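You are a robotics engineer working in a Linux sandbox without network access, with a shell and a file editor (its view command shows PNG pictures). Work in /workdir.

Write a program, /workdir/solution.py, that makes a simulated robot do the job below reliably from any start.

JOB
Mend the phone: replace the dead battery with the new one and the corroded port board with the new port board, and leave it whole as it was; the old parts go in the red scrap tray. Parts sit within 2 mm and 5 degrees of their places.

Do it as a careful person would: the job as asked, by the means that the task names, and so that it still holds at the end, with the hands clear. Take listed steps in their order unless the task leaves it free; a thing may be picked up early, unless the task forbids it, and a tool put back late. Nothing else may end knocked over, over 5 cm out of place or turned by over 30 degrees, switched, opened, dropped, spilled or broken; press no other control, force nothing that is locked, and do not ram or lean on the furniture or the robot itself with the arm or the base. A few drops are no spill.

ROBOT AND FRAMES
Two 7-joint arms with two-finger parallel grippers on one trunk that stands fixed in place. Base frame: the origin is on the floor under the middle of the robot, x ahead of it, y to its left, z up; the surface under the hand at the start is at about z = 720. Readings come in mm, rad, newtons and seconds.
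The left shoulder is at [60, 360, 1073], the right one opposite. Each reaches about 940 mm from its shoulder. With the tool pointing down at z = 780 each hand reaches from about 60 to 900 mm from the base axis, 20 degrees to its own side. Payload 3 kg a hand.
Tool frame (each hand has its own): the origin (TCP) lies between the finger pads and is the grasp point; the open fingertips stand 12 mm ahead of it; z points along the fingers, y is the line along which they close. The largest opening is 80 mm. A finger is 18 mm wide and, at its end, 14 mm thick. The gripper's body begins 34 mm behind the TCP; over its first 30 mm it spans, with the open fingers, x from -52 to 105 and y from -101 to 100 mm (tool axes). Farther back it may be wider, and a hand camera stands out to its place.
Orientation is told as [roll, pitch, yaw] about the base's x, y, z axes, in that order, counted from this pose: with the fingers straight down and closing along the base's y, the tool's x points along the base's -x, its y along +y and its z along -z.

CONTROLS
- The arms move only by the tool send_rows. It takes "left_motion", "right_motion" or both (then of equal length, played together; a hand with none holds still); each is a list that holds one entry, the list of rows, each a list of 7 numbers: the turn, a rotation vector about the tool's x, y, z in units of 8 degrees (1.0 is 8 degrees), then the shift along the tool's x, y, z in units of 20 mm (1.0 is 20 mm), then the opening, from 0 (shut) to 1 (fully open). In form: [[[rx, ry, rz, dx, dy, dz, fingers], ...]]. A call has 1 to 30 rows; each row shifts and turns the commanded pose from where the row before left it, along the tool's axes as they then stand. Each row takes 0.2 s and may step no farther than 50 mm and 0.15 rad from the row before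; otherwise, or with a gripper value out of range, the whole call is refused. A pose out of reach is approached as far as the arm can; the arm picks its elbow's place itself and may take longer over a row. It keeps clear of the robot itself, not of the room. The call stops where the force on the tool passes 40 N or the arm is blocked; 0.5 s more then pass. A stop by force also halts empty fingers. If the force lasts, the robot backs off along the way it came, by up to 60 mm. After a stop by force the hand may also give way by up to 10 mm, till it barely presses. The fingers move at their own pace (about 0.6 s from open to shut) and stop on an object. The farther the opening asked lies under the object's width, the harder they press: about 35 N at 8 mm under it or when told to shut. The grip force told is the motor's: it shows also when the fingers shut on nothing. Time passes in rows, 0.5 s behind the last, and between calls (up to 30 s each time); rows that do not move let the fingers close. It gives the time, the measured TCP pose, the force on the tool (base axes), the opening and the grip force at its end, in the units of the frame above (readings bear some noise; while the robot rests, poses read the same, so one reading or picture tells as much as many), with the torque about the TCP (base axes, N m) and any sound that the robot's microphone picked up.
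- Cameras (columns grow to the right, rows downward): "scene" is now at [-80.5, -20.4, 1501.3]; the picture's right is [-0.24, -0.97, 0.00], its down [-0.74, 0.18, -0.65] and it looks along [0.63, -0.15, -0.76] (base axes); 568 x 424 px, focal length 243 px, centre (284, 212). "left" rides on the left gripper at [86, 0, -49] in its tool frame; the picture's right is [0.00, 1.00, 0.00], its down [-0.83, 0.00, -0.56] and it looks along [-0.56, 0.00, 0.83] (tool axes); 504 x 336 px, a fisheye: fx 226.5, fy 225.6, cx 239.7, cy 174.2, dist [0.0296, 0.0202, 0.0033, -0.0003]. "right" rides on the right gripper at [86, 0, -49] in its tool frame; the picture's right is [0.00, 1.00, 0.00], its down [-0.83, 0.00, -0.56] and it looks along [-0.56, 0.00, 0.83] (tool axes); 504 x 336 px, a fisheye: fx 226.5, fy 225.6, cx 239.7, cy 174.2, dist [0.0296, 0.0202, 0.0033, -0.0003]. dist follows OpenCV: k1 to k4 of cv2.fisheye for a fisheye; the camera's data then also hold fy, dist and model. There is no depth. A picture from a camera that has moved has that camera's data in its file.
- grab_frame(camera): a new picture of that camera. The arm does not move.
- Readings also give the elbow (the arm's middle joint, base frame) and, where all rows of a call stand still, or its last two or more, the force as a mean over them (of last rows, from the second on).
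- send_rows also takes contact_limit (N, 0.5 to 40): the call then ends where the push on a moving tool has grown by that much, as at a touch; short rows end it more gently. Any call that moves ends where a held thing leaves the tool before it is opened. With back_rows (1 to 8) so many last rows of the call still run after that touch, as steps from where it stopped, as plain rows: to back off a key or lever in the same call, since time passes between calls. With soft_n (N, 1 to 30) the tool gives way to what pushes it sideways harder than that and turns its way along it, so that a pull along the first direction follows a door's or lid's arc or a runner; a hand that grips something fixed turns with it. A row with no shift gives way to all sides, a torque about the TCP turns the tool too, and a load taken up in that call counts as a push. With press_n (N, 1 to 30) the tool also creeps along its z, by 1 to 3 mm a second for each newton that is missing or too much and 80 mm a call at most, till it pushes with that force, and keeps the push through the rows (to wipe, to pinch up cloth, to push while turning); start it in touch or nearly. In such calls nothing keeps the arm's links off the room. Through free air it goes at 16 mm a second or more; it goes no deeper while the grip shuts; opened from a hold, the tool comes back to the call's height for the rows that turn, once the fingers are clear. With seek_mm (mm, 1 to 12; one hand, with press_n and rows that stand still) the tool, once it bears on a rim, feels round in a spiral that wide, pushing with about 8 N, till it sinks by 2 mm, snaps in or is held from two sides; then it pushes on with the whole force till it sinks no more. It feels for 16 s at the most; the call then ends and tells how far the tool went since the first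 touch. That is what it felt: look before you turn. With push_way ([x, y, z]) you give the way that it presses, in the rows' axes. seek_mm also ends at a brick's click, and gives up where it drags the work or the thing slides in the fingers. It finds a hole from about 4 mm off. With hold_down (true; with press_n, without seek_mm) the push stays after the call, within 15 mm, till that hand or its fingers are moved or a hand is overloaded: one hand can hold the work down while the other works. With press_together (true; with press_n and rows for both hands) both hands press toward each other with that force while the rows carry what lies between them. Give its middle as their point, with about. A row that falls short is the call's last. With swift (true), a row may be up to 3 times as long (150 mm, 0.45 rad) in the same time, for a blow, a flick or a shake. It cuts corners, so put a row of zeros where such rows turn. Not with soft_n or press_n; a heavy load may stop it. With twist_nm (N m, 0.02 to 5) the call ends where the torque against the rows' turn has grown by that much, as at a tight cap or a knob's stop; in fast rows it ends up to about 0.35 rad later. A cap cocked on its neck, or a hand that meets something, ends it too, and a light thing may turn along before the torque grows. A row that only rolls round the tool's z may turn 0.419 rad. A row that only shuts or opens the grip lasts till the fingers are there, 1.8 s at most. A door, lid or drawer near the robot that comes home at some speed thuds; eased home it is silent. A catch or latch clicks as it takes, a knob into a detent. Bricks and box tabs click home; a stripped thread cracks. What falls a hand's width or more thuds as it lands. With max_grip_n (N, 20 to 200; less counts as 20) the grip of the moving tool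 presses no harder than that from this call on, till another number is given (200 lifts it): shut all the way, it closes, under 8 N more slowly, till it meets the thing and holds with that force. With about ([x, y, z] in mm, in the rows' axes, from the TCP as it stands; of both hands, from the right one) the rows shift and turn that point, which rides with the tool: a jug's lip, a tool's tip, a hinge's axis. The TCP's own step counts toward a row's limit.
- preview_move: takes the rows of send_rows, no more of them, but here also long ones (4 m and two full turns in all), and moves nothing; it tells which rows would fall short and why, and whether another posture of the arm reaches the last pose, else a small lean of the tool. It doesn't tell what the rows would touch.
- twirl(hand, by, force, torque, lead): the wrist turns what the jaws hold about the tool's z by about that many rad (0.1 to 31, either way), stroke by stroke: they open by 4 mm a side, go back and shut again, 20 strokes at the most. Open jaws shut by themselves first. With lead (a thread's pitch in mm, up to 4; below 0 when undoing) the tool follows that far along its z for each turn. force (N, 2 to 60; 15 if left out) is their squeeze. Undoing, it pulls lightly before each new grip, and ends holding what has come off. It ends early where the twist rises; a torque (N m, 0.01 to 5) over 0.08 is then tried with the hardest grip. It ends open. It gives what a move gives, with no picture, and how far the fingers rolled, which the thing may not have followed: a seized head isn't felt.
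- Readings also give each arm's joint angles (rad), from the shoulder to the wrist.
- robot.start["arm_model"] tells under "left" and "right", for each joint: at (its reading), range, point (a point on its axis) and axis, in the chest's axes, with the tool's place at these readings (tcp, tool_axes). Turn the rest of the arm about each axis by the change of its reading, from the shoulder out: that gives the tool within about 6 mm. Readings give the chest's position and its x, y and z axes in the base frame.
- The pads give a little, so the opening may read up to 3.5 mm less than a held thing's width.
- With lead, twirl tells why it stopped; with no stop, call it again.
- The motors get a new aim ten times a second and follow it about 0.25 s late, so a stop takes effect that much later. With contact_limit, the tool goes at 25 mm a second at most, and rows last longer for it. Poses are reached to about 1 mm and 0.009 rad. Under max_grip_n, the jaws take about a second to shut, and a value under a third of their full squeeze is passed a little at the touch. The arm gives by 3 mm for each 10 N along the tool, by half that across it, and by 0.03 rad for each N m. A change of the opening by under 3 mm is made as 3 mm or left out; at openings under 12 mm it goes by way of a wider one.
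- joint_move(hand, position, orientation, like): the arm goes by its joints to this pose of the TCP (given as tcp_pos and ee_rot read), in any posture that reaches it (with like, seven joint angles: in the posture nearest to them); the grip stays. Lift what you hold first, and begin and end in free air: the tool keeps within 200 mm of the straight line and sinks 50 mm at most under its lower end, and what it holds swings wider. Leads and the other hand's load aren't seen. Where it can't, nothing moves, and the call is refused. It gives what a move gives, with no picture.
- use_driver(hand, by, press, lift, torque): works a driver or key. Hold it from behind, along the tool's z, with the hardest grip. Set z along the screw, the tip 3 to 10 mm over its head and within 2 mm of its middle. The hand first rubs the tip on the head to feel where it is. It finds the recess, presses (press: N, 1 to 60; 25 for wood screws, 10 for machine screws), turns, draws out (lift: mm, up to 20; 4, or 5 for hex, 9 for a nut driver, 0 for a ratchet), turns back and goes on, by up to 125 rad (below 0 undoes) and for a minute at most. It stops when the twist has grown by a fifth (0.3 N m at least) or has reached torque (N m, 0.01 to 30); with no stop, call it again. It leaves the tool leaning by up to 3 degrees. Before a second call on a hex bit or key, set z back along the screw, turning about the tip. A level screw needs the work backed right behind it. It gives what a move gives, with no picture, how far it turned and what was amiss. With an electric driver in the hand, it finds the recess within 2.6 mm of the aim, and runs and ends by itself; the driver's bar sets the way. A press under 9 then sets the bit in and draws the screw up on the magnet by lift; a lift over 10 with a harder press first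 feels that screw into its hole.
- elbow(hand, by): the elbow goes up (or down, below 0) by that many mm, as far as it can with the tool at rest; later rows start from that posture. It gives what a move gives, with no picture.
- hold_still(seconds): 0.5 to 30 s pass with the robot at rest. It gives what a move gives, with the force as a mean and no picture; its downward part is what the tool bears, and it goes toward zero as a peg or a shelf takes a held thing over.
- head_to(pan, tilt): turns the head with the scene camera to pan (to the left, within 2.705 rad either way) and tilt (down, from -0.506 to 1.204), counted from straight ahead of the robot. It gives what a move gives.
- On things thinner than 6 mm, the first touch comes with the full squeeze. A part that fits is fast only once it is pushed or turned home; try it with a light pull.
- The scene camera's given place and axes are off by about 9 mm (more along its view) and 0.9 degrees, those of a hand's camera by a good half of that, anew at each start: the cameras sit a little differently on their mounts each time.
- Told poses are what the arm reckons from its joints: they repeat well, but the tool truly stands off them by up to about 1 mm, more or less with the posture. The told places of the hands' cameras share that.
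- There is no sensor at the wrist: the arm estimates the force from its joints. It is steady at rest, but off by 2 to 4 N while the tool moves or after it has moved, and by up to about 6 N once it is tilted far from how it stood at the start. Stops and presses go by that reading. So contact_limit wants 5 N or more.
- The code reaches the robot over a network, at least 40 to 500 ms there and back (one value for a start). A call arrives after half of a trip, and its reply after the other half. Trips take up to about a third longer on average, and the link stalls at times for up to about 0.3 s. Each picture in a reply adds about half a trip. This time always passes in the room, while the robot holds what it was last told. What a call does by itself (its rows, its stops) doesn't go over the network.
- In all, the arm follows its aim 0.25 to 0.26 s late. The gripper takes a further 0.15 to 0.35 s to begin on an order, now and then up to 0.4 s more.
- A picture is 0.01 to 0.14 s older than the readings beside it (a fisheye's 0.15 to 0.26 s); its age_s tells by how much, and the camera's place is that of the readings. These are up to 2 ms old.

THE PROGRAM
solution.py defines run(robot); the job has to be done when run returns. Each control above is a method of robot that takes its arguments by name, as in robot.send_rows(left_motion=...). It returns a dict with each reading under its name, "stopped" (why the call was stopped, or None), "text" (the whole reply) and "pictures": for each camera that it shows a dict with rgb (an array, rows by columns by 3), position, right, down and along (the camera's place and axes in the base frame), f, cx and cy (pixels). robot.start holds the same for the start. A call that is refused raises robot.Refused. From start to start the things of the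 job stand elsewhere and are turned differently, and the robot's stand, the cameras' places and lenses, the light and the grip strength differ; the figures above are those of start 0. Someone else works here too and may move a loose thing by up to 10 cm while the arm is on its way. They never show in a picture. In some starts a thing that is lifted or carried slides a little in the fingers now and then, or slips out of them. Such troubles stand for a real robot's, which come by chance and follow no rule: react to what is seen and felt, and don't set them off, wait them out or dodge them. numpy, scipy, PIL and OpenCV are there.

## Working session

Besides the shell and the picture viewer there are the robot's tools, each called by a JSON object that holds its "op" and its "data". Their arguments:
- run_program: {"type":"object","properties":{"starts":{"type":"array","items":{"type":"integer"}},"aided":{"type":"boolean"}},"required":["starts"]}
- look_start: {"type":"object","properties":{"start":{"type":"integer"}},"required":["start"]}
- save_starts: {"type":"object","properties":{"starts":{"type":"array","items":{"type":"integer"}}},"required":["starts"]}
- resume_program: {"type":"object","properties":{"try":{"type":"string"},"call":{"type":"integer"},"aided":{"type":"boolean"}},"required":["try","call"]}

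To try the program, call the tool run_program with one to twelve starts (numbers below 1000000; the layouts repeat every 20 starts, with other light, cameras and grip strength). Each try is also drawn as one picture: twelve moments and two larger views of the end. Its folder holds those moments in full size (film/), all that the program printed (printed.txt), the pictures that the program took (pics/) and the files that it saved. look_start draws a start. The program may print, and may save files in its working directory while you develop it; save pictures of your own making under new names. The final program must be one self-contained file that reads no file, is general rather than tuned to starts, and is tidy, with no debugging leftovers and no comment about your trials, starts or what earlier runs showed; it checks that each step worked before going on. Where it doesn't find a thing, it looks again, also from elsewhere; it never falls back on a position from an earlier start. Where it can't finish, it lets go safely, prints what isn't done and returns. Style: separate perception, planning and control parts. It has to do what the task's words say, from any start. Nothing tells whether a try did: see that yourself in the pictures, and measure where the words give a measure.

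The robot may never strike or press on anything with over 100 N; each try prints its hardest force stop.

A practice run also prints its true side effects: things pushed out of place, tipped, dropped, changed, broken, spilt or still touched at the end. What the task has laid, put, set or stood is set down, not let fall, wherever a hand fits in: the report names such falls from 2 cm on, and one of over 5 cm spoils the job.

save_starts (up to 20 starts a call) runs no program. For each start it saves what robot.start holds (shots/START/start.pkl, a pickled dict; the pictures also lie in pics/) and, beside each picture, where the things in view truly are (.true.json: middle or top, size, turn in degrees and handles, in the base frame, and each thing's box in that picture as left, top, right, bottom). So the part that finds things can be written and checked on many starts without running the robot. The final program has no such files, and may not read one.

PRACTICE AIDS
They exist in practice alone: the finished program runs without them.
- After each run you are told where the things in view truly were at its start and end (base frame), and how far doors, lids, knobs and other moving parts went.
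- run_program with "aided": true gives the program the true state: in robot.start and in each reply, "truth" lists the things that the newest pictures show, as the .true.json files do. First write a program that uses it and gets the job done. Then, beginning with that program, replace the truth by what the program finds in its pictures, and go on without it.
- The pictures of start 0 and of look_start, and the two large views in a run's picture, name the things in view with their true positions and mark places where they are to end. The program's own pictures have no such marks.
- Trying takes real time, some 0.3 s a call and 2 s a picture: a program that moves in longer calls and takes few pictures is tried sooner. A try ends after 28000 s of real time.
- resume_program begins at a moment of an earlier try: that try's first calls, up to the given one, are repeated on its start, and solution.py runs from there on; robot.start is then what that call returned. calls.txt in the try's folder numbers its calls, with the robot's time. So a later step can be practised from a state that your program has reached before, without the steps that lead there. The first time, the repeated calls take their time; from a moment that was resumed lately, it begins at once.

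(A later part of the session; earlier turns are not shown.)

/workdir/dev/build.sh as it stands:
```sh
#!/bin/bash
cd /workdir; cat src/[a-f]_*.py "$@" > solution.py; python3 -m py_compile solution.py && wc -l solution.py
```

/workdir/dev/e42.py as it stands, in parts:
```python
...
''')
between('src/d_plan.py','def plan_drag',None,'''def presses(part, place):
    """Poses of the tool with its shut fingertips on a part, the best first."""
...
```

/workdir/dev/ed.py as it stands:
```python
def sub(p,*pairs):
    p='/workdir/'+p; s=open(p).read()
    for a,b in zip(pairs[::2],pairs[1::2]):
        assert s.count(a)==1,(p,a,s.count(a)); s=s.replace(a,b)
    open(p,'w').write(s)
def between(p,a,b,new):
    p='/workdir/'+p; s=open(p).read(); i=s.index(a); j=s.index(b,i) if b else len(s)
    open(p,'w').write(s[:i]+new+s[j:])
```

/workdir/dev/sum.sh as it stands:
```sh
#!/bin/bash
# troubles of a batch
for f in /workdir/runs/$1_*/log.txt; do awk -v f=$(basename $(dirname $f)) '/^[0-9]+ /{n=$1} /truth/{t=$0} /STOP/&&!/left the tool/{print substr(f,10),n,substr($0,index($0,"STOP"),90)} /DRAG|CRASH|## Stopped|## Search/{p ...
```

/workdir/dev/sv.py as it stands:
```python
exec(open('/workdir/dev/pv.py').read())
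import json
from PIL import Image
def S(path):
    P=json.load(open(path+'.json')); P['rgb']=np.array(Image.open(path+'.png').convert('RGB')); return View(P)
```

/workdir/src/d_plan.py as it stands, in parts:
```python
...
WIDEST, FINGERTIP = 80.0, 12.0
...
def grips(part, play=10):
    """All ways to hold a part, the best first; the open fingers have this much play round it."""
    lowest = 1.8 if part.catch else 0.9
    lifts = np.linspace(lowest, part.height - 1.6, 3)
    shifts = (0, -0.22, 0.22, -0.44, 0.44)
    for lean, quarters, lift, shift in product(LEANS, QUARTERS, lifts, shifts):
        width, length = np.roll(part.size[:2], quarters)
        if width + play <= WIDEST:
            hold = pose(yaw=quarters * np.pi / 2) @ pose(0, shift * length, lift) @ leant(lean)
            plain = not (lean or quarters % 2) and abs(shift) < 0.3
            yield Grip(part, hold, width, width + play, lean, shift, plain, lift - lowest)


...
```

View /workdir/my/a.png

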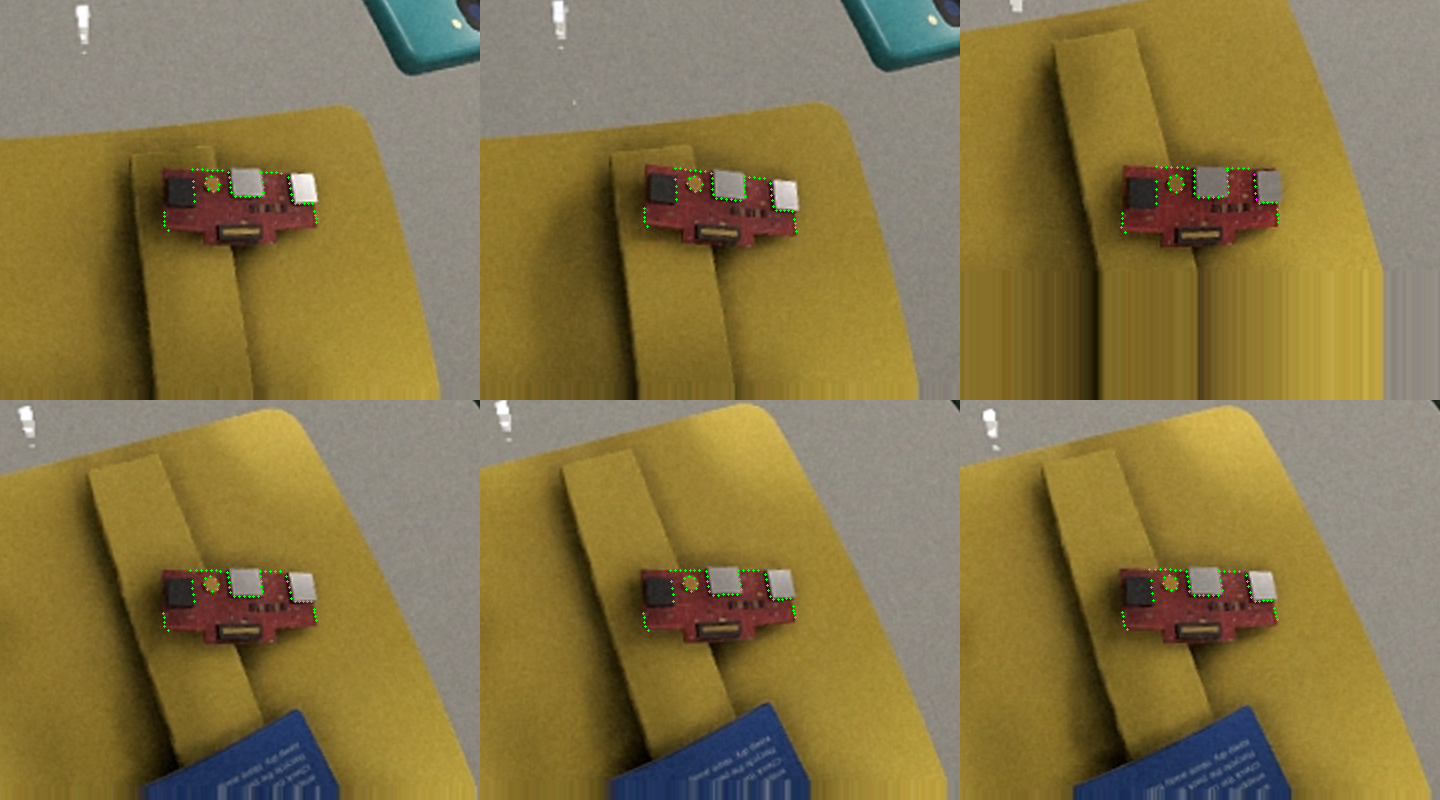

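```bash
cd /workdir/dev; (python3 mc1.py 0 9 > /tmp/a0.txt & python3 mc1.py 1 9 > /tmp/a1.txt; wait); python3 - <<'E'
from ed import *
sub('src/d_plan.py','''        if width + play <= WIDEST:
''','''        # A leaning fingertip is lowest at one edge, which may lie past the part's end.
        past = abs(shift * length - 9 * np.sign(lean)) - length / 2
        if width + play <= WIDEST and lift + past * abs(lean) <= lifts[-1]:
''')
E
cat /tmp/a0.txt /tmp/a1.txt | cut -c1-90
```

```text
0 {'ok': 8, 'regrip': 1} [] 2s
2 {'ok': 8, 'regrip': 1} [] 2s
4 {'ok': 6, 'regrip': 3} [] 5s
6 {'ok': 8, 'regrip': 1} [] 2s
8 {'ok': 7, 'regrip': 1} [] 2s
10 {'ok': 5, 'regrip': 4} [] 7s
12 {'ok': 7, 'regrip': 2} [] 4s
14 {'ok': 6, 'regrip': 2, 'leandrag': 1} [] 10s
16 {'ok': 5, 'regrip': 4} [] 7s
18 {'ok': 9} [] 1s
1 {'ok': 8, 'regrip': 1} [] 1s
3 {'ok': 6} [] 2s
5 {'ok': 7, 'regrip': 2} [] 2s
7 {'ok': 8, 'regrip': 1} [] 2s
9 {'ok': 8, 'regrip': 1} [] 2s
11 {'ok': 9} [] 0s
13 {'ok': 5, 'regrip': 1} [] 1s
15 {'regrip': 2, 'ok': 4} [] 2s
17 {'ok': 6, 'regrip': 3} [] 5s
19 {'ok': 8, 'drag': 1} [] 3s
```

```bash
cd /workdir/dev; (python3 mc1.py 0 9 > /tmp/b0.txt & python3 mc1.py 1 9 > /tmp/b1.txt; wait); diff <(cat /tmp/a0.txt /tmp/a1.txt | sed -E 's/[0-9]+s//') <(cat /tmp/b0.txt /tmp/b1.txt| sed -E 's/[0-9]+s//') | cut -c1-120; echo compared
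```

```text
compared
```

```bash
cd /workdir; cat dev/flip.py | cut -c1-170; dev/build.sh dev/hooks.py dev/flip.py
```

```text
# ---- practice only: turn one part over and forget it; push one part up to the leaflet and forget it
_adv5=Repair.advance; _done5=set(); _rng5=[]
def _flip(s,part):
    b=s.bench
    def flip():
        if b.face(part).upturned: return True
        s.calibrate()
        if not s.locate(part): raise Failed('lost')
        if b.face(part).upturned: return True
        plan=plan_transfer(b,(s.arm.reach,s.idle.reach),part,HANDOVER,[])
        if plan.reach is s.idle.reach: s.change_arms(); return False
        s.pick(plan.grip)
        if plan.goal is HANDOVER: s.turn_over()
        else: s.put(plan.goal,plan.spot)
    s.persist(flip); log('   DRAG-FLIPPED',part.name)
    b.note(part,pose(*_rng5[0].uniform(-25,25,2))@b.places[part.reverse]); s.misses=[]
def _leaf(s):
    b=s.bench; L=b.places[LEAFLET]
    mover=min((b.face(p) for p in (COVER,COIL,SPEAKER)),key=lambda p:b.before_leaflet(b.places[p][None,:3,3]))
    s.locate(mover); place=b.places[mover]; body=mover.solids[0].carried(place); obs=b.solids(without=mover)
    for d,side,lean,yaw in product((100,90,80,70,60,45),(0,30,-30),LEANS,HEADINGS):
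        shift=pose(*(d*L[:2,1]+side*L[:2,0])); start=levelled(place@pose(z=mover.height))@pose(yaw=yaw)@leant(lean)
        solids=[*hand_solids(0),body.grown([1,1,-1]).carried(inverse(start))]
        if collide(placed(PALM,start),[TABLETOP]): continue
        if all(fits(s.arm.reach,t,solids,obs) for t in s.arm.reach.path(start,shift@start,10)[::-1]):
            log('   DRAG-LEAF',mover.name,d,lean,round(b.before_leaflet((shift@place)[None,:3,3]))); s.drag(mover,start,shift); b.places[mover]=place; return
    log('   DRAG-LEAF none')
def _adv6(s,part,goal):
    if not _rng5:
        _rng5.append(np.random.default_rng(int(s.robot.start['pictures']['scene']['rgb'].sum())+3))
        _rng5.append((COVER,COIL,SPEAKER,DEAD_BATTERY,OLD_BOARD,NEW_BOARD,NEW_BATTERY)[_rng5[0].integers(7)]); log('   DRAG-WILL',_rng5[1].name)
    if part is _rng5[1] and 'flip' not in _done5: _done5.add('flip'); _flip(s,part)
    if part is SPEAKER and goal is SEAT and 'leaf' not in _done5: _done5.add('leaf'); _leaf(s)
    return _adv5(s,part,goal)
Repair.advance=_adv6
1885 solution.py
```

{"op": "run_program", "data": {"starts": [662,663,671], "aided": true}}

```text
start 662: the program ran to its end; ended at 1097 s after 547 calls; force stops 0; side effects: none; picture: runs/048_start662/film.png
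truly, at the start (base frame, mm): new port board middle [379.0, -7.0, 732.0], turned 168.0 degrees; new battery middle [374.0, -92.0, 732.0], turned -177.0 degrees; back cover middle [560.0, -18.0, 759.0], turned -180.0 degrees; red scrap tray top [755.0, -143.0, 724.0], turned -180.0 degrees; leaflet middle [534.0, -376.0, 853.0], turned -168.0 degrees; clamped phone middle [560.0, -27.0, 740.0], turned -180.0 degrees; red scrap tray middle [755.0, -143.0, 734.0], turned -180.0 degrees; new parts mat middle [376.0, -57.0, 725.0], turned 177.0 degrees
truly, at the end (base frame, mm): back cover middle [560.0, -18.0, 759.0], turned 180.0 degrees; dead battery middle [755.0, -111.0, 726.0], turned 180.0 degrees; corroded port board middle [754.0, -118.0, 730.0], turned 0.0 degrees; red scrap tray top [755.0, -143.0, 724.0], turned -180.0 degrees; leaflet middle [534.0, -376.0, 853.0], turned -168.0 degrees

start 663: the program ran to its end; ended at 1198 s after 541 calls; force stops 0; side effects: none; picture: runs/048_start663/film.png
truly, at the start (base frame, mm): new port board middle [391.0, -73.0, 732.0], turned 180.0 degrees; new battery middle [405.0, -157.0, 732.0], turned -165.0 degrees; back cover middle [560.0, -18.0, 759.0], turned -180.0 degrees; red scrap tray top [755.0, -143.0, 724.0], turned -180.0 degrees; leaflet middle [619.0, -359.0, 853.0], turned 177.0 degrees; clamped phone middle [560.0, -27.0, 740.0], turned -180.0 degrees; red scrap tray middle [755.0, -143.0, 734.0], turned -180.0 degrees; new parts mat middle [399.0, -123.0, 725.0], turned -171.0 degrees
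truly, at the end (base frame, mm): coil plate middle [560.0, -12.0, 759.0], turned 180.0 degrees; back cover middle [560.0, -18.0, 759.0], turned 180.0 degrees; dead battery middle [731.0, -133.0, 726.0], turned 90.0 degrees; corroded port board middle [755.0, -95.0, 726.0], turned 180.0 degrees; red scrap tray top [755.0, -143.0, 724.0], turned 180.0 degrees; leaflet middle [619.0, -359.0, 853.0], turned 177.0 degrees

start 671: the program ran to its end; ended at 1297 s after 558 calls; force stops 0; side effects: none; picture: runs/048_start671/film.png
truly, at the start (base frame, mm): new port board middle [379.0, -51.0, 732.0], turned 160.0 degrees; new battery middle [363.0, -135.0, 732.0], turned 175.0 degrees; back cover middle [560.0, -68.0, 759.0], turned -180.0 degrees; red scrap tray top [755.0, -193.0, 724.0], turned -180.0 degrees; leaflet middle [511.0, -397.0, 853.0], turned -179.0 degrees; clamped phone middle [560.0, -77.0, 740.0], turned -180.0 degrees; red scrap tray middle [755.0, -193.0, 734.0], turned -180.0 degrees; new parts mat middle [369.0, -100.0, 725.0], turned 169.0 degrees
truly, at the end (base frame, mm): back cover middle [560.0, -68.0, 759.0], turned -180.0 degrees; dead battery middle [755.0, -160.0, 726.0], turned -180.0 degrees; corroded port board middle [715.0, -210.0, 726.0], turned 90.0 degrees; red scrap tray top [755.0, -193.0, 724.0], turned 180.0 degrees; leaflet middle [511.0, -397.0, 853.0], turned -179.0 degrees
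```

```bash
cd /workdir; dev/sum.sh 048; grep -c Handover runs/048_*/log.txt
```

```text
662 32 DRAG-WILL back cover
662 66 DRAG-FLIPPED back cover
662 79 ## Searching for the back cover.
662 184  21 (right hand): the held thing left the too |  corroded port board [617. -26. 738. 148. 0.]
662 310 DRAG-LEAF loudspeaker 60 0 72
662 323 ## Searching for the loudspeaker.
662 END 547 drops 0
663 32 DRAG-WILL back cover
663 45  5 (right hand): the held thing left the tool |  back cover [ 627. -116. 733. 136. 16.]
663 87 DRAG-FLIPPED back cover
663 100 ## Searching for the back cover.
663 345 DRAG-LEAF none
663 395 the coil plate is not held; the fingers are 0 mm apart. |  coil plate [723. 16. 723. 180. 0.]
663 END 541 drops 0
671 32 DRAG-WILL new port board
671 197 DRAG-FLIPPED new port board
671 203 ## Searching for the new port board.
671 355 DRAG-LEAF loudspeaker 45 0.3 73
671 367 ## Searching for the loudspeaker.
671 END 558 drops 0
runs/048_start662/log.txt:2
runs/048_start663/log.txt:3
runs/048_start671/log.txt:2
```

```bash
cd /workdir; dev/build.sh; mkdir -p old/src_049; cp src/*.py old/src_049/; awk 'length>100' solution.py; python3 -m pyflakes solution.py 2>&1 | head; grep -nE "open\(|pickle|truth|log\(" solution.py | grep -v np.log; ls -d runs/*_start7[01]? 2>/dev/null
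```

```text
1781 solution.py
python3.13: No module named pyflakes
```

{"op": "run_program", "data": {"starts": [700,701,702,703,704,705,706,707,708,709]}}

```text
start 700: the program ran to its end; ended at 639 s after 380 calls; force stops 0; side effects: none; picture: runs/049_start700/film.png
truly, at the start (base frame, mm): new port board middle [411.0, -92.0, 732.0], turned -160.0 degrees; new battery middle [452.0, -166.0, 732.0], turned -145.0 degrees; back cover middle [610.0, -18.0, 759.0], turned -180.0 degrees; red scrap tray top [805.0, -143.0, 724.0], turned -180.0 degrees; leaflet middle [648.0, -401.0, 853.0], turned -180.0 degrees; new parts mat middle [435.0, -136.0, 725.0], turned -151.0 degrees; clamped phone middle [610.0, -27.0, 740.0], turned -180.0 degrees
truly, at the end (base frame, mm): new port board middle [610.0, 31.0, 757.0], turned 180.0 degrees; new battery middle [610.0, -12.0, 758.0], turned 180.0 degrees; back cover middle [610.0, -18.0, 759.0], turned 180.0 degrees; dead battery middle [806.0, -151.0, 726.0], turned -88.0 degrees; corroded port board middle [805.0, -192.0, 726.0], turned 180.0 degrees; red scrap tray top [812.0, -142.0, 724.0], turned -180.0 degrees; leaflet middle [648.0, -401.0, 853.0], turned -180.0 degrees
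Done: take off the back cover.
Done: take out the coil plate.
Done: take out the loudspeaker.
Done: put the dead battery in the scrap tray.
Done: put the corroded port board in the scrap tray.
Done: fit the new port board.
Done: fit the new battery.
Done: refit the loudspeaker.
Done: refit the coil plate.
Done: refit the back cover.
Done: see that the dead battery is still in the tray.
Done: see that the corroded port board is still in the tray.

start 701: the program ran to its end; ended at 823 s after 453 calls; force stops 0; side effects: none; picture: runs/049_start701/film.png
truly, at the start (base frame, mm): new port board middle [382.0, -177.0, 732.0], turned 153.0 degrees; new battery middle [355.0, -257.0, 732.0], turned 168.0 degrees; back cover middle [560.0, -118.0, 759.0], turned -180.0 degrees; red scrap tray top [755.0, -243.0, 724.0], turned -180.0 degrees; leaflet middle [489.0, -457.0, 853.0], turned -180.0 degrees; new parts mat middle [366.0, -224.0, 725.0], turned 162.0 degrees; clamped phone middle [560.0, -127.0, 740.0], turned -180.0 degrees; red scrap tray middle [755.0, -243.0, 734.0], turned -180.0 degrees
truly, at the end (base frame, mm): new port board middle [560.0, -68.0, 757.0], turned 180.0 degrees; new battery middle [560.0, -111.0, 758.0], turned -180.0 degrees; back cover middle [560.0, -118.0, 759.0], turned 180.0 degrees; dead battery middle [754.0, -274.0, 726.0], turned 180.0 degrees; corroded port board middle [755.0, -211.0, 726.0], turned 180.0 degrees; red scrap tray top [755.0, -243.0, 724.0], turned -180.0 degrees; leaflet middle [489.0, -457.0, 853.0], turned -180.0 degrees; new parts mat middle [366.0, -224.0, 725.0], turned 162.0 degrees
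Done: take off the back cover.
Done: take out the coil plate.
Done: take out the loudspeaker.
Trying again: the right hand was stopped in row 5 (right hand): the held thing left the tool; the commanded pose is now the measured one.
Done: put the dead battery in the scrap tray.
Done: put the corroded port board in the scrap tray.
Trying again: the right hand was stopped in row 24 (right hand): the held thing left the tool; the commanded pose is now the measured one.
Done: fit the new port board.
Done: fit the new battery.
Done: refit the loudspeaker.
Done: refit the coil plate.
Done: refit the back cover.
Done: see that the dead battery is still in the tray.
Done: see that the corroded port board is still in the tray.

start 702: the program ran to its end; ended at 825 s after 500 calls; force stops 0; side effects: ph frame was pushed out of place; picture: runs/049_start702/film.png
truly, at the start (base frame, mm): new port board middle [379.0, -7.0, 732.0], turned 168.0 degrees; new battery middle [374.0, -92.0, 732.0], turned -177.0 degrees; back cover middle [560.0, -18.0, 759.0], turned -180.0 degrees; red scrap tray top [755.0, -143.0, 724.0], turned -180.0 degrees; leaflet middle [533.0, -376.0, 853.0], turned -168.0 degrees; clamped phone middle [560.0, -27.0, 740.0], turned -180.0 degrees; red scrap tray middle [755.0, -143.0, 734.0], turned -180.0 degrees
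truly, at the end (base frame, mm): new port board middle [652.0, 49.0, 757.0], turned 168.0 degrees; new battery middle [644.0, 7.0, 758.0], turned 168.0 degrees; back cover middle [643.0, 1.0, 759.0], turned 168.0 degrees; dead battery middle [755.0, -111.0, 726.0], turned 179.0 degrees; corroded port board middle [714.0, -128.0, 726.0], turned 90.0 degrees; red scrap tray top [755.0, -143.0, 724.0], turned 180.0 degrees; leaflet middle [533.0, -376.0, 853.0], turned -168.0 degrees
Trying again: the right hand was stopped in row 18 (right hand): the held thing left the tool; the commanded pose is now the measured one.
Searching for the phone.
Done: take off the back cover.
Trying again: the right hand was stopped in row 7 (right hand): the held thing left the tool; the commanded pose is now the measured one.
Done: take out the coil plate.
Done: take out the loudspeaker.
Done: put the dead battery in the scrap tray.
Done: put the corroded port board in the scrap tray.
Done: fit the new port board.
Done: fit the new battery.
Done: refit the loudspeaker.
Done: refit the coil plate.
Trying again: the right hand was stopped in row 24 (right hand): the held thing left the tool; the commanded pose is now the measured one.
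Done: refit the back cover.
Done: see that the dead battery is still in the tray.
Done: see that the corroded port board is still in the tray.

start 703: the program ran to its end; ended at 738 s after 357 calls; force stops 0; side effects: none; picture: runs/049_start703/film.png
truly, at the start (base frame, mm): new port board middle [391.0, -73.0, 732.0], turned 180.0 degrees; new battery middle [405.0, -157.0, 732.0], turned -165.0 degrees; back cover middle [560.0, -18.0, 759.0], turned -180.0 degrees; red scrap tray top [755.0, -143.0, 724.0], turned -180.0 degrees; leaflet middle [619.0, -359.0, 853.0], turned 177.0 degrees; new parts mat middle [399.0, -123.0, 725.0], turned -171.0 degrees; clamped phone middle [560.0, -27.0, 740.0], turned -180.0 degrees; red scrap tray middle [755.0, -143.0, 734.0], turned -180.0 degrees
truly, at the end (base frame, mm): new port board middle [560.0, 31.0, 757.0], turned -180.0 degrees; new battery middle [559.0, -12.0, 758.0], turned -180.0 degrees; back cover middle [560.0, -18.0, 759.0], turned -180.0 degrees; dead battery middle [755.0, -112.0, 726.0], turned 180.0 degrees; corroded port board middle [755.0, -168.0, 726.0], turned 180.0 degrees; red scrap tray top [755.0, -143.0, 724.0], turned 180.0 degrees; leaflet middle [619.0, -359.0, 853.0], turned 177.0 degrees
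Done: take off the back cover.
Done: take out the coil plate.
Done: take out the loudspeaker.
Done: put the dead battery in the scrap tray.
Done: put the corroded port board in the scrap tray.
Done: fit the new port board.
Done: fit the new battery.
Done: refit the loudspeaker.
Done: refit the coil plate.
Done: refit the back cover.
Done: see that the dead battery is still in the tray.
Done: see that the corroded port board is still in the tray.

start 704: the program ran to its end; ended at 579 s after 350 calls; force stops 0; side effects: none; picture: runs/049_start704/film.png
truly, at the start (base frame, mm): new port board middle [408.0, -184.0, 732.0], turned 171.0 degrees; new battery middle [409.0, -269.0, 732.0], turned -174.0 degrees; back cover middle [560.0, -68.0, 759.0], turned -180.0 degrees; red scrap tray top [755.0, -193.0, 724.0], turned -180.0 degrees; leaflet middle [663.0, -445.0, 853.0], turned -179.0 degrees; new parts mat middle [408.0, -234.0, 725.0], turned -180.0 degrees; clamped phone middle [560.0, -77.0, 740.0], turned -180.0 degrees; red scrap tray middle [755.0, -193.0, 734.0], turned -180.0 degrees
truly, at the end (base frame, mm): new port board middle [559.0, -19.0, 757.0], turned -180.0 degrees; new battery middle [560.0, -62.0, 758.0], turned -180.0 degrees; back cover middle [560.0, -68.0, 759.0], turned -180.0 degrees; dead battery middle [754.0, -224.0, 726.0], turned -180.0 degrees; corroded port board middle [755.0, -160.0, 726.0], turned 180.0 degrees; red scrap tray top [755.0, -193.0, 724.0], turned -180.0 degrees; new parts mat middle [408.0, -234.0, 725.0], turned -180.0 degrees; leaflet middle [663.0, -445.0, 853.0], turned -179.0 degrees
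Done: take off the back cover.
Done: take out the coil plate.
Done: take out the loudspeaker.
Done: put the dead battery in the scrap tray.
Done: put the corroded port board in the scrap tray.
Done: fit the new port board.
Done: fit the new battery.
Done: refit the loudspeaker.
Done: refit the coil plate.
Done: refit the back cover.
Done: see that the dead battery is still in the tray.
Done: see that the corroded port board is still in the tray.

start 705: the program ran to its end; ended at 829 s after 412 calls; force stops 0; side effects: none; picture: runs/049_start705/film.png
truly, at the start (base frame, mm): new port board middle [507.0, -133.0, 732.0], turned 142.0 degrees; new battery middle [465.0, -207.0, 732.0], turned 157.0 degrees; back cover middle [660.0, -18.0, 759.0], turned -180.0 degrees; red scrap tray top [855.0, -143.0, 724.0], turned -180.0 degrees; leaflet middle [764.0, -398.0, 853.0], turned 180.0 degrees; new parts mat middle [482.0, -177.0, 725.0], turned 151.0 degrees; clamped phone middle [660.0, -27.0, 740.0], turned -180.0 degrees; red scrap tray middle [855.0, -143.0, 734.0], turned -180.0 degrees
truly, at the end (base frame, mm): new port board middle [660.0, 31.0, 757.0], turned -180.0 degrees; new battery middle [660.0, -12.0, 758.0], turned -180.0 degrees; back cover middle [660.0, -18.0, 759.0], turned 180.0 degrees; dead battery middle [831.0, -126.0, 726.0], turned 90.0 degrees; corroded port board middle [854.0, -176.0, 726.0], turned -180.0 degrees; red scrap tray top [853.0, -143.0, 724.0], turned 180.0 degrees; new parts mat middle [482.0, -177.0, 725.0], turned 151.0 degrees
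Done: take off the back cover.
Done: take out the coil plate.
Done: take out the loudspeaker.
Done: put the dead battery in the scrap tray.
Done: put the corroded port board in the scrap tray.
Done: fit the new port board.
Done: fit the new battery.
Done: refit the loudspeaker.
Done: refit the coil plate.
Trying again: the back cover is not held; the fingers are 0 mm apart.
Done: refit the back cover.
Done: see that the dead battery is still in the tray.
Done: see that the corroded port board is still in the tray.

start 706: the program ran to its end; ended at 838 s after 401 calls; force stops 0; side effects: none; picture: runs/049_start706/film.png
truly, at the start (base frame, mm): new port board middle [368.0, 31.0, 732.0], turned 164.0 degrees; new battery middle [358.0, -54.0, 732.0], turned 179.0 degrees; back cover middle [560.0, -18.0, 759.0], turned -180.0 degrees; red scrap tray top [755.0, -143.0, 724.0], turned -180.0 degrees; leaflet middle [635.0, -395.0, 853.0], turned -171.0 degrees; clamped phone middle [560.0, -27.0, 740.0], turned -180.0 degrees; new parts mat middle [362.0, -19.0, 725.0], turned 173.0 degrees; red scrap tray middle [755.0, -143.0, 734.0], turned -180.0 degrees
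truly, at the end (base frame, mm): new port board middle [560.0, 31.0, 757.0], turned 180.0 degrees; new battery middle [560.0, -12.0, 758.0], turned -180.0 degrees; back cover middle [560.0, -18.0, 759.0], turned -180.0 degrees; dead battery middle [754.0, -142.0, 726.0], turned 0.0 degrees; corroded port board middle [754.0, -96.0, 726.0], turned -180.0 degrees; red scrap tray top [755.0, -143.0, 724.0], turned 180.0 degrees; leaflet middle [635.0, -395.0, 853.0], turned -171.0 degrees
Done: take off the back cover.
Done: take out the coil plate.
Done: take out the loudspeaker.
Trying again: the right hand was stopped in row 18 (right hand): the held thing left the tool; the commanded pose is now the measured one.
Done: put the dead battery in the scrap tray.
Done: put the corroded port board in the scrap tray.
Done: fit the new port board.
Done: fit the new battery.
Done: refit the loudspeaker.
Done: refit the coil plate.
Done: refit the back cover.
Done: see that the dead battery is still in the tray.
Done: see that the corroded port board is still in the tray.

start 707: the program ran to its end; ended at 674 s after 390 calls; force stops 0; side effects: none; picture: runs/049_start707/film.png
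truly, at the start (base frame, mm): new port board middle [698.0, -151.0, 732.0], turned -85.0 degrees; new battery middle [780.0, -130.0, 732.0], turned -70.0 degrees; back cover middle [718.0, 60.0, 759.0], turned -90.0 degrees; red scrap tray top [843.0, 255.0, 724.0], turned -90.0 degrees; new parts mat middle [746.0, -138.0, 725.0], turned -76.0 degrees; camera bezel middle [633.0, 460.0, 731.0], turned -78.0 degrees; clamped phone middle [727.0, 60.0, 740.0], turned -90.0 degrees; camera module middle [698.0, 459.0, 734.0], turned 105.0 degrees; camera bezel middle [638.0, 552.0, 731.0], turned -108.0 degrees
truly, at the end (base frame, mm): back cover middle [718.0, 60.0, 759.0], turned -90.0 degrees; dead battery middle [811.0, 254.0, 726.0], turned -90.0 degrees; corroded port board middle [828.0, 295.0, 726.0], turned -1.0 degrees; red scrap tray top [843.0, 255.0, 724.0], turned -90.0 degrees
Done: take off the back cover.
Done: take out the coil plate.
Done: take out the loudspeaker.
Done: put the dead battery in the scrap tray.
Done: put the corroded port board in the scrap tray.
Done: fit the new port board.
Done: fit the new battery.
Done: refit the loudspeaker.
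Done: refit the coil plate.
Done: refit the back cover.
Done: see that the dead battery is still in the tray.
Done: see that the corroded port board is still in the tray.

start 708: the program ran to its end; ended at 615 s after 363 calls; force stops 0; side effects: none; picture: runs/049_start708/film.png
truly, at the start (base frame, mm): new port board middle [428.0, -85.0, 732.0], turned 180.0 degrees; new battery middle [442.0, -169.0, 732.0], turned -165.0 degrees; back cover middle [610.0, -18.0, 759.0], turned -180.0 degrees; red scrap tray top [805.0, -143.0, 724.0], turned -180.0 degrees; leaflet middle [542.0, -364.0, 853.0], turned -173.0 degrees; new parts mat middle [436.0, -134.0, 725.0], turned -171.0 degrees; clamped phone middle [610.0, -27.0, 740.0], turned -180.0 degrees; red scrap tray middle [805.0, -143.0, 734.0], turned -180.0 degrees
truly, at the end (base frame, mm): new port board middle [610.0, 31.0, 757.0], turned 180.0 degrees; new battery middle [610.0, -12.0, 758.0], turned -180.0 degrees; back cover middle [610.0, -18.0, 759.0], turned 180.0 degrees; dead battery middle [804.0, -174.0, 726.0], turned 180.0 degrees; corroded port board middle [840.0, -90.0, 726.0], turned -177.0 degrees; red scrap tray top [805.0, -143.0, 724.0], turned -180.0 degrees; leaflet middle [542.0, -364.0, 853.0], turned -173.0 degrees
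Done: take off the back cover.
Done: take out the coil plate.
Done: take out the loudspeaker.
Done: put the dead battery in the scrap tray.
Done: put the corroded port board in the scrap tray.
Done: fit the new port board.
Done: fit the new battery.
Done: refit the loudspeaker.
Done: refit the coil plate.
Done: refit the back cover.
Done: see that the dead battery is still in the tray.
Done: see that the corroded port board is still in the tray.

start 709: the program ran to its end; ended at 605 s after 353 calls; force stops 0; side effects: none; picture: runs/049_start709/film.png
truly, at the start (base frame, mm): new port board middle [347.0, -51.0, 732.0], turned 168.0 degrees; new battery middle [342.0, -136.0, 732.0], turned -177.0 degrees; back cover middle [560.0, -18.0, 759.0], turned -180.0 degrees; red scrap tray top [755.0, -143.0, 724.0], turned -180.0 degrees; leaflet middle [531.0, -390.0, 853.0], turned -170.0 degrees; clamped phone middle [560.0, -27.0, 740.0], turned -180.0 degrees; new parts mat middle [344.0, -101.0, 725.0], turned 177.0 degrees; red scrap tray middle [755.0, -143.0, 734.0], turned -180.0 degrees
truly, at the end (base frame, mm): new port board middle [560.0, 31.0, 757.0], turned 180.0 degrees; new battery middle [560.0, -12.0, 758.0], turned 180.0 degrees; back cover middle [560.0, -18.0, 759.0], turned -180.0 degrees; dead battery middle [755.0, -111.0, 726.0], turned -180.0 degrees; corroded port board middle [715.0, -159.0, 726.0], turned 90.0 degrees; red scrap tray top [755.0, -143.0, 724.0], turned -180.0 degrees; leaflet middle [531.0, -390.0, 853.0], turned -170.0 degrees
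Done: take off the back cover.
Done: take out the coil plate.
Done: take out the loudspeaker.
Done: put the dead battery in the scrap tray.
Done: put the corroded port board in the scrap tray.
Done: fit the new port board.
Done: fit the new battery.
Done: refit the loudspeaker.
Done: refit the coil plate.
Done: refit the back cover.
Done: see that the dead battery is still in the tray.
Done: see that the corroded port board is still in the tray.
```

```bash
cd /workdir; ls; ls dev old; ls -d */049* 2>/dev/null; cat dev/t1.py; cat dev/sum.sh; cat dev/lg.sh
```

```text
__pycache__
dev
my
old
pics
runs
shots
solution.py
src
start0
dev:
au.py
base.py
build.sh
cache_b0.pkl
cache_b1.pkl
cache_b10.pkl
cache_b11.pkl
cache_b12.pkl
cache_b13.pkl
cache_b14.pkl
cache_b15.pkl
cache_b16.pkl
cache_b17.pkl
cache_b18.pkl
cache_b19.pkl
cache_b2.pkl
cache_b3.pkl
cache_b4.pkl
cache_b5.pkl
cache_b6.pkl
cache_b7.pkl
cache_b8.pkl
cache_b9.pkl
cal0.py
cal1.py
cal2.py
crowd.py
e1.py
e2.py
e3.py
e35.py
e36.py
e37.py
e38.py
e39.py
e4.py
e40.py
e41.py
e42.py
e43.py
e44.py
e45.py
e46.py
e47.py
e5.py
e6.py
e7.py
ed.py
fartray.py
flip.py
fp.py
fp2.py
fp3.py
g1.py
g10.py
g11.py
g2.py
g3.py
g4.py
g5.py
g6.py
g7.py
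g8.py
g9.py
h1.py
h2.py
h3.py
h4.py
h5.py
h6.py
hooks.py
i1.py
i2.py
i3.py
i4.py
i5.py
j1.py
j2.py
j3.py
j4.py
k1.py
k2.py
k3.py
k4.py
k5.py
k6.py
lg.sh
m0.npy
mc0.py
mc1.py
mc2.py
mc3.py
mkres.py
moved.py
mv.py
o0.txt
o1.txt
orth.py
pv.py
res.py
rp.py
s1.py
s10.py
s11.py
s2.py
s3.py
s4.py
s5.py
s6.py
s7.py
s8.py
s9.py
slides.py
stress.py
sum.sh
sv.py
t1.py
t2.py
t3.py
t4.py
t5.py
t6.py
t7.py
t8.py
t9.py
t_drag.py
tw.py
tw2.py
u1.py
u2.py
vis.py
x0.npy
x1.py
x2.py

old:
src1
src2
src_017
src_021
src_027
src_028
src_030
src_031
src_037
src_042
src_049
runs/049_start700
runs/049_start701
runs/049_start702
runs/049_start703
runs/049_start704
runs/049_start705
runs/049_start706
runs/049_start707
runs/049_start708
runs/049_start709
exec(open('/workdir/dev/sv.py').read())
def pics(r): return sorted(glob.glob('/workdir/runs/%s/pics/*_[rl]*.png'%r))
def im(f):
    a=np.ascontiguousarray(np.array(Image.open(f).convert('RGB'))[::-1,::-1]); cv2.putText(a,f.split('start')[1].replace('/pics/',' ')[:-4],(6,20),0,.6,(255,255,0),2); return a
#!/bin/bash
# troubles of a batch
for f in /workdir/runs/$1_*/log.txt; do awk -v f=$(basename $(dirname $f)) '/^[0-9]+ /{n=$1} /truth/{t=$0} /STOP/&&!/left the tool/{print substr(f,10),n,substr($0,index($0,"STOP"),90)} /DRAG|CRASH|## Stopped|## Search/{print substr(f,10),n,$0} /## Trying/&&!/dropped/{print substr(f,10), n, substr($0,18,78), "|", t} /DROP/{d++} END{print substr(f,10),"END",n,"drops",d+0}' $f; done | sed 's/  */ /g; s/truth//; s/the right hand was stopped in row//' | cut -c1-135
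#!/bin/bash
# lg.sh run from to
awk -v a=$2 -v b=$3 '/^[0-9]+ /{n=$1} n>=a && n<=b' /workdir/runs/$1/log.txt | sed 's/  */ /g; s/vs guess/g/; s/\[ /[/g' | cut -c1-140
```

```bash
cd /workdir/runs/049_start702; ls; ls film pics | head -200; cat printed.txt; head -60 calls.txt | cut -c1-200
```

```text
calls.txt
film
film.png
pics
printed.txt
solution.py
film:
00_0s.png
01_38s.png
02_67s.png
03_111s.png
04_156s.png
05_199s.png
06_277s.png
07_346s.png
08_485s.png
09_666s.png
10_741s.png
11_825s.png

pics:
000_left.json
000_left.png
000_right.json
000_right.png
000_scene.json
000_scene.png
007_scene.json
007_scene.png
013_right.json
013_right.png
016_right.json
016_right.png
020_right.json
020_right.png
024_right.json
024_right.png
027_right.json
027_right.png
031_right.json
031_right.png
035_right.json
035_right.png
046_right.json
046_right.png
049_right.json
049_right.png
053_right.json
053_right.png
056_right.json
056_right.png
069_right.json
069_right.png
073_right.json
073_right.png
077_right.json
077_right.png
080_right.json
080_right.png
084_right.json
084_right.png
087_right.json
087_right.png
091_right.json
091_right.png
094_right.json
094_right.png
098_right.json
098_right.png
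101_right.json
101_right.png
105_right.json
105_right.png
108_right.json
108_right.png
112_right.json
112_right.png
117_right.json
117_right.png
120_right.json
120_right.png
123_right.json
123_right.png
127_right.json
127_right.png
130_right.json
130_right.png
134_right.json
134_right.png
137_right.json
137_right.png
141_right.json
141_right.png
144_right.json
144_right.png
147_right.json
147_right.png
163_right.json
163_right.png
166_right.json
166_right.png
169_right.json
169_right.png
172_right.json
172_right.png
184_right.json
184_right.png
187_right.json
187_right.png
190_right.json
190_right.png
193_right.json
193_right.png
196_right.json
196_right.png
200_right.json
200_right.png
203_right.json
203_right.png
206_right.json
206_right.png
222_right.json
222_right.png
225_right.json
225_right.png
228_right.json
228_right.png
231_right.json
231_right.png
247_right.json
247_right.png
250_right.json
250_right.png
254_right.json
254_right.png
257_right.json
257_right.png
267_right.json
267_right.png
274_right.json
274_right.png
277_right.json
277_right.png
281_right.json
281_right.png
285_right.json
285_right.png
295_right.json
295_right.png
302_right.json
302_right.png
305_right.json
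305_right.png
309_right.json
309_right.png
312_right.json
312_right.png
315_right.json
315_right.png
318_right.json
318_right.png
329_right.json
329_right.png
335_right.json
335_right.png
338_right.json
338_right.png
341_right.json
341_right.png
345_right.json
345_right.png
348_right.json
348_right.png
351_right.json
351_right.png
363_right.json
363_right.png
369_right.json
369_right.png
372_right.json
372_right.png
375_right.json
375_right.png
379_right.json
379_right.png
389_right.json
389_right.png
396_right.json
396_right.png
399_right.json
399_right.png
413_right.json
413_right.png
416_right.json
416_right.png
420_right.json
420_right.png
423_right.json
423_right.png
433_right.json
433_right.png
440_right.json
440_right.png
443_right.json
443_right.png
455_right.json
Trying again: the right hand was stopped in row 18 (right hand): the held thing left the tool; the commanded pose is now the measured one.
Searching for the phone.
Done: take off the back cover.
Trying again: the right hand was stopped in row 7 (right hand): the held thing left the tool; the commanded pose is now the measured one.
Done: take out the coil plate.
Done: take out the loudspeaker.
Done: put the dead battery in the scrap tray.
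Done: put the corroded port board in the scrap tray.
Done: fit the new port board.
Done: fit the new battery.
Done: refit the loudspeaker.
Done: refit the coil plate.
Trying again: the right hand was stopped in row 24 (right hand): the held thing left the tool; the commanded pose is now the measured one.
Done: refit the back cover.
Done: see that the dead battery is still in the tray.
Done: see that the corroded port board is still in the tray.
1 1.0 s send_rows
2 3.0 s joint_move
3 4.0 s send_rows
4 5.6 s joint_move
5 6.8 s head_to
6 7.0 s grab_frame
7 17.0 s joint_move
8 22.0 s send_rows
9 22.8 s send_rows
10 23.0 s grab_frame
11 24.9 s send_rows
12 25.8 s send_rows
13 25.9 s grab_frame
14 32.8 s send_rows
15 33.6 s send_rows
16 33.8 s grab_frame
17 37.5 s send_rows
18 38.4 s send_rows
19 38.5 s grab_frame
20 42.3 s send_rows
21 43.1 s send_rows
22 43.3 s grab_frame
23 47.0 s send_rows
24 47.9 s send_rows
25 48.0 s grab_frame
26 51.8 s send_rows
27 52.6 s send_rows
28 52.7 s grab_frame
29 60.3 s send_rows
30 62.1 s send_rows
31 63.2 s send_rows
32 66.9 s send_rows
33 73.7 s send_rows
34 74.5 s send_rows
35 75.3 s send_rows
36 75.5 s grab_frame
37 77.4 s send_rows
38 78.3 s send_rows
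39 78.5 s grab_frame
40 85.4 s send_rows
41 86.3 s send_rows
42 86.4 s grab_frame
43 88.4 s send_rows
44 89.2 s send_rows
45 89.3 s grab_frame
46 92.2 s send_rows
47 93.2 s send_rows
48 96.3 s send_rows
49 98.3 s send_rows
50 100.0 s send_rows
51 104.1 s send_rows
52 106.0 s send_rows
53 107.8 s send_rows
54 108.6 s send_rows
55 108.8 s grab_frame
56 110.7 s send_rows
57 111.5 s send_rows
58 111.7 s grab_frame
59 116.6 s send_rows
60 117.4 s send_rows
```

```bash
cd /workdir; wc -l src/*; cat src/e_*.py
```

```text
  148 src/a_geometry.py
  244 src/b_models.py
  441 src/c_percept.py
  404 src/d_plan.py
  172 src/e_control.py
  372 src/f_job.py
 1781 total
# ======================================================================================
# Control
# ======================================================================================

ROW_SHIFT, ROW_TURN, ROWS_PER_CALL = 20.0, np.radians(8), 30
FREE_STEP, CARRY_STEP = 40.0, 25.0      # the longest row of an empty hand, and of a laden one
SKIM_STEP = 8.0         # and of a laden one close over things, which a slipping load may shove
TOUCH_FORCE, GUARD_FORCE, DRAG_FORCE, GRIP_FORCE, PUSH_FORCE = 6, 10, 15, 20, 29
GIVE_ACROSS = 0.15      # mm for each newton
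STANDOFF = 7.0          # the last stretch before a touch, which is crept


class Arm:
    """One arm: where it is told to be (aim), where it is (tool) and what it feels and hears."""

    def __init__(self, robot, side):
        self.robot, self.side = robot, side
        self.reach = Reach(robot.start, side)
        self.mount, self.height_error, self.calibrated = NOMINAL_MOUNT, 0.0, False
        self.grip, self.heard, self.stuck = None, "", False
        self._read(robot.start)
        self.aim, self.aim_opening = self.tool, WIDEST

    def _read(self, reply):
        turn = Rotation.from_euler("xyz", reply[f"{self.side}_ee_rot"]).as_rotvec()
        told = motion(reply[f"{self.side}_tcp_pos"], turn) @ FINGERS_DOWN
        self.tool = raised(told, -self.height_error)
        self.opening = reply[f"{self.side}_opening"]
        self.force = np.array(reply[f"{self.side}_ft_force"])
        self.reach.note_wrist(self.tool, reply[f"{self.side}_joint angles"][-1])
        self.heard += str(reply.get("heard", ""))

    def _order(self, control, **arguments):
        """Call one of the robot's controls; gives why it stopped early, or None."""
        try:
            reply = control(**arguments)
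        except self.robot.Refused as refusal:
            raise Mishap(f"the robot refused a move: {refusal}") from refusal
        self._read(reply)
        return reply["stopped"]

    def _follow(self, waypoints, **options):
        """Play one row for each waypoint; gives why the robot stopped early, or None."""
        for begin in range(0, len(waypoints), ROWS_PER_CALL):
            rows, aims = [], [self.aim]
            for waypoint in waypoints[begin:begin + ROWS_PER_CALL]:
                step = inverse(aims[-1]) @ waypoint
                # Rows count in hundredths, so each one takes up what the last left over.
                row = np.round([*turn_of(step) / ROW_TURN, *step[:3, 3] / ROW_SHIFT], 2)
                aims.append(aims[-1] @ motion(row[3:] * ROW_SHIFT, row[:3] * ROW_TURN))
                rows.append([*row.tolist(), float(self.aim_opening / WIDEST)])
            stop = self._order(self.robot.send_rows, **{f"{self.side}_motion": [rows]}, **options)
            self.aim = aims[-1]
            if stop:
                nearest = min(aims, key=lambda aim: distance(aim, self.tool))
                on_line = "row's line" in stop and apart(nearest, self.tool) < 1.5
                self.aim = at_height(nearest, self.tool[2, 3]) if on_line else self.tool
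                return stop
            if distance(self.aim, self.tool) > 30:
                self._give_up_aim()
        return None

    def _give_up_aim(self):
        self.aim, self.stuck = self.tool, True
        raise Mishap(f"the {self.side} hand fell short of its aim")

    def swing_to(self, tool):
        """Go by the joints, which brings the elbow up and frees an arm that is at their ends."""
        told = raised(tool, self.height_error) @ FINGERS_DOWN
        stop = self._order(self.robot.joint_move, hand=self.side, position=told[:3, 3].tolist(),
                           orientation=Rotation.from_matrix(told[:3, :3]).as_euler("xyz").tolist(),
                           like=self.robot.start[f"{self.side}_joint angles"])
        self.aim, self.stuck = self.tool if stop else tool, False
        if stop:
            raise Mishap(f"the {self.side} hand was {stop}")

    def load(self):
        """What the hand holds, in the tool's frame."""
        return placed(self.grip.part.solids, inverse(self.grip.hold)) if self.grip else []

    def solids(self):
        """The hand and its load, with the room that the fingers are about to sweep."""
        narrow, wide = sorted([self.opening, self.aim_opening])
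        return hand_solids(wide, narrow) + self.load()

    def move(self, *targets, step=FREE_STEP):
        """Move through free air from target to target, easing in and out."""
        waypoints = [waypoint for start, end in zip((self.aim, *targets), targets)
                     for waypoint in self.reach.path(start, end, step, eased=True)]
        goal = targets[-1]
        for _ in range(3):
            stop = self._follow([*waypoints, goal])
            if stop:
                raise Mishap(f"the {self.side} hand was {stop}")
            if distance(goal, self.tool) < 3 and turned(goal, self.tool) < 0.025:
                return
            self.aim = self.tool
            waypoints = self.reach.path(self.aim, goal, 10)
        self._give_up_aim()

    def creep(self, depth, step=0.6, force=TOUCH_FORCE):
        """Go straight down by depth or till something is touched; true if it was."""
        waypoints = self.reach.path(self.aim, raised(self.aim, -depth), step)
        return bool(self._follow(waypoints, contact_limit=force))

    def descend(self, target, beyond=0.0, within=1.5):
        """From above, line up on target and come down on it; true if something was touched."""
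        near = raised(target, STANDOFF)
        depth = self.tool[2, 3] - near[2, 3]
        if depth > 8 and self.creep(depth, step=3, force=GUARD_FORCE):
            return True
        self.move(near, step=10)
        for _ in range(4):
            error = (near - self.tool)[:3, 3]
            if np.abs(error[:2]).max() <= within:
                break
            self._follow([pose(*0.6 * error[:2]) @ self.aim])
        return self.creep((self.aim[2, 3] + self.tool[2, 3]) / 2 - target[2, 3] + beyond)

    def open_to(self, width, rise=0.0):
        self.aim_opening = min(width, WIDEST)
        self._follow([raised(self.aim, rise)] * 3)
        self.grip = None

    def close(self):
        self.aim_opening = 0
        self._follow([self.aim] * 4, max_grip_n=GRIP_FORCE)

    def holds(self):
        return self.grip is not None and abs(self.opening - self.grip.width) < 5

    def check_grip(self):
        if not self.holds():
            raise Mishap(f"the {self.grip.part.name} is not held; the fingers are "
                         f"{self.opening:.0f} mm apart")

    def slide(self, shift):
        """From a touch, move along the table while pressing lightly on what was touched."""
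        self._follow(self.reach.path(self.aim, shift @ self.aim, 3), contact_limit=DRAG_FORCE,
                     press_n=TOUCH_FORCE, push_way=(-self.aim[2, :3]).tolist())
        self.aim = at_height(self.aim, self.tool[2, 3])

    def push_till_snap(self):
        """From a touch, push straight down ever harder, then ease off; true if a catch took."""
        rest, way, self.heard = self.force, [self.aim], ""
        while "snap" not in self.heard and self.force[2] < PUSH_FORCE and len(way) < 11:
            sideways = np.clip(GIVE_ACROSS * (self.force - rest)[:2], -0.8, 0.8)
            if self._follow([pose(*sideways, -1.8) @ self.aim]):
                break
            way.append(self.aim)
        self._follow(way[::-1])
        return "snap" in self.heard

    def set_height(self, height):
        """From now on, count the tool's present height as this one. The camera's stays."""
        error = self.tool[2, 3] - height
        self.height_error += error
        self.tool, self.aim = raised(self.tool, -error), raised(self.aim, -error)
        self.mount = raised(self.mount, -error)

    def look(self):
        """A view from the hand's camera once it is at rest; the fingers and their load block it."""
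        for _ in range(3):
            before = self.tool
            self._follow([self.aim])
            if distance(before, self.tool) < 0.5:
                break
        picture = self.robot.grab_frame(camera=self.side)["pictures"][self.side]
        fingers = [solid.grown(2.5) for solid in finger_solids(self.opening)]
        return View(picture, self.tool, self.mount, placed(fingers + self.load(), self.tool))
```

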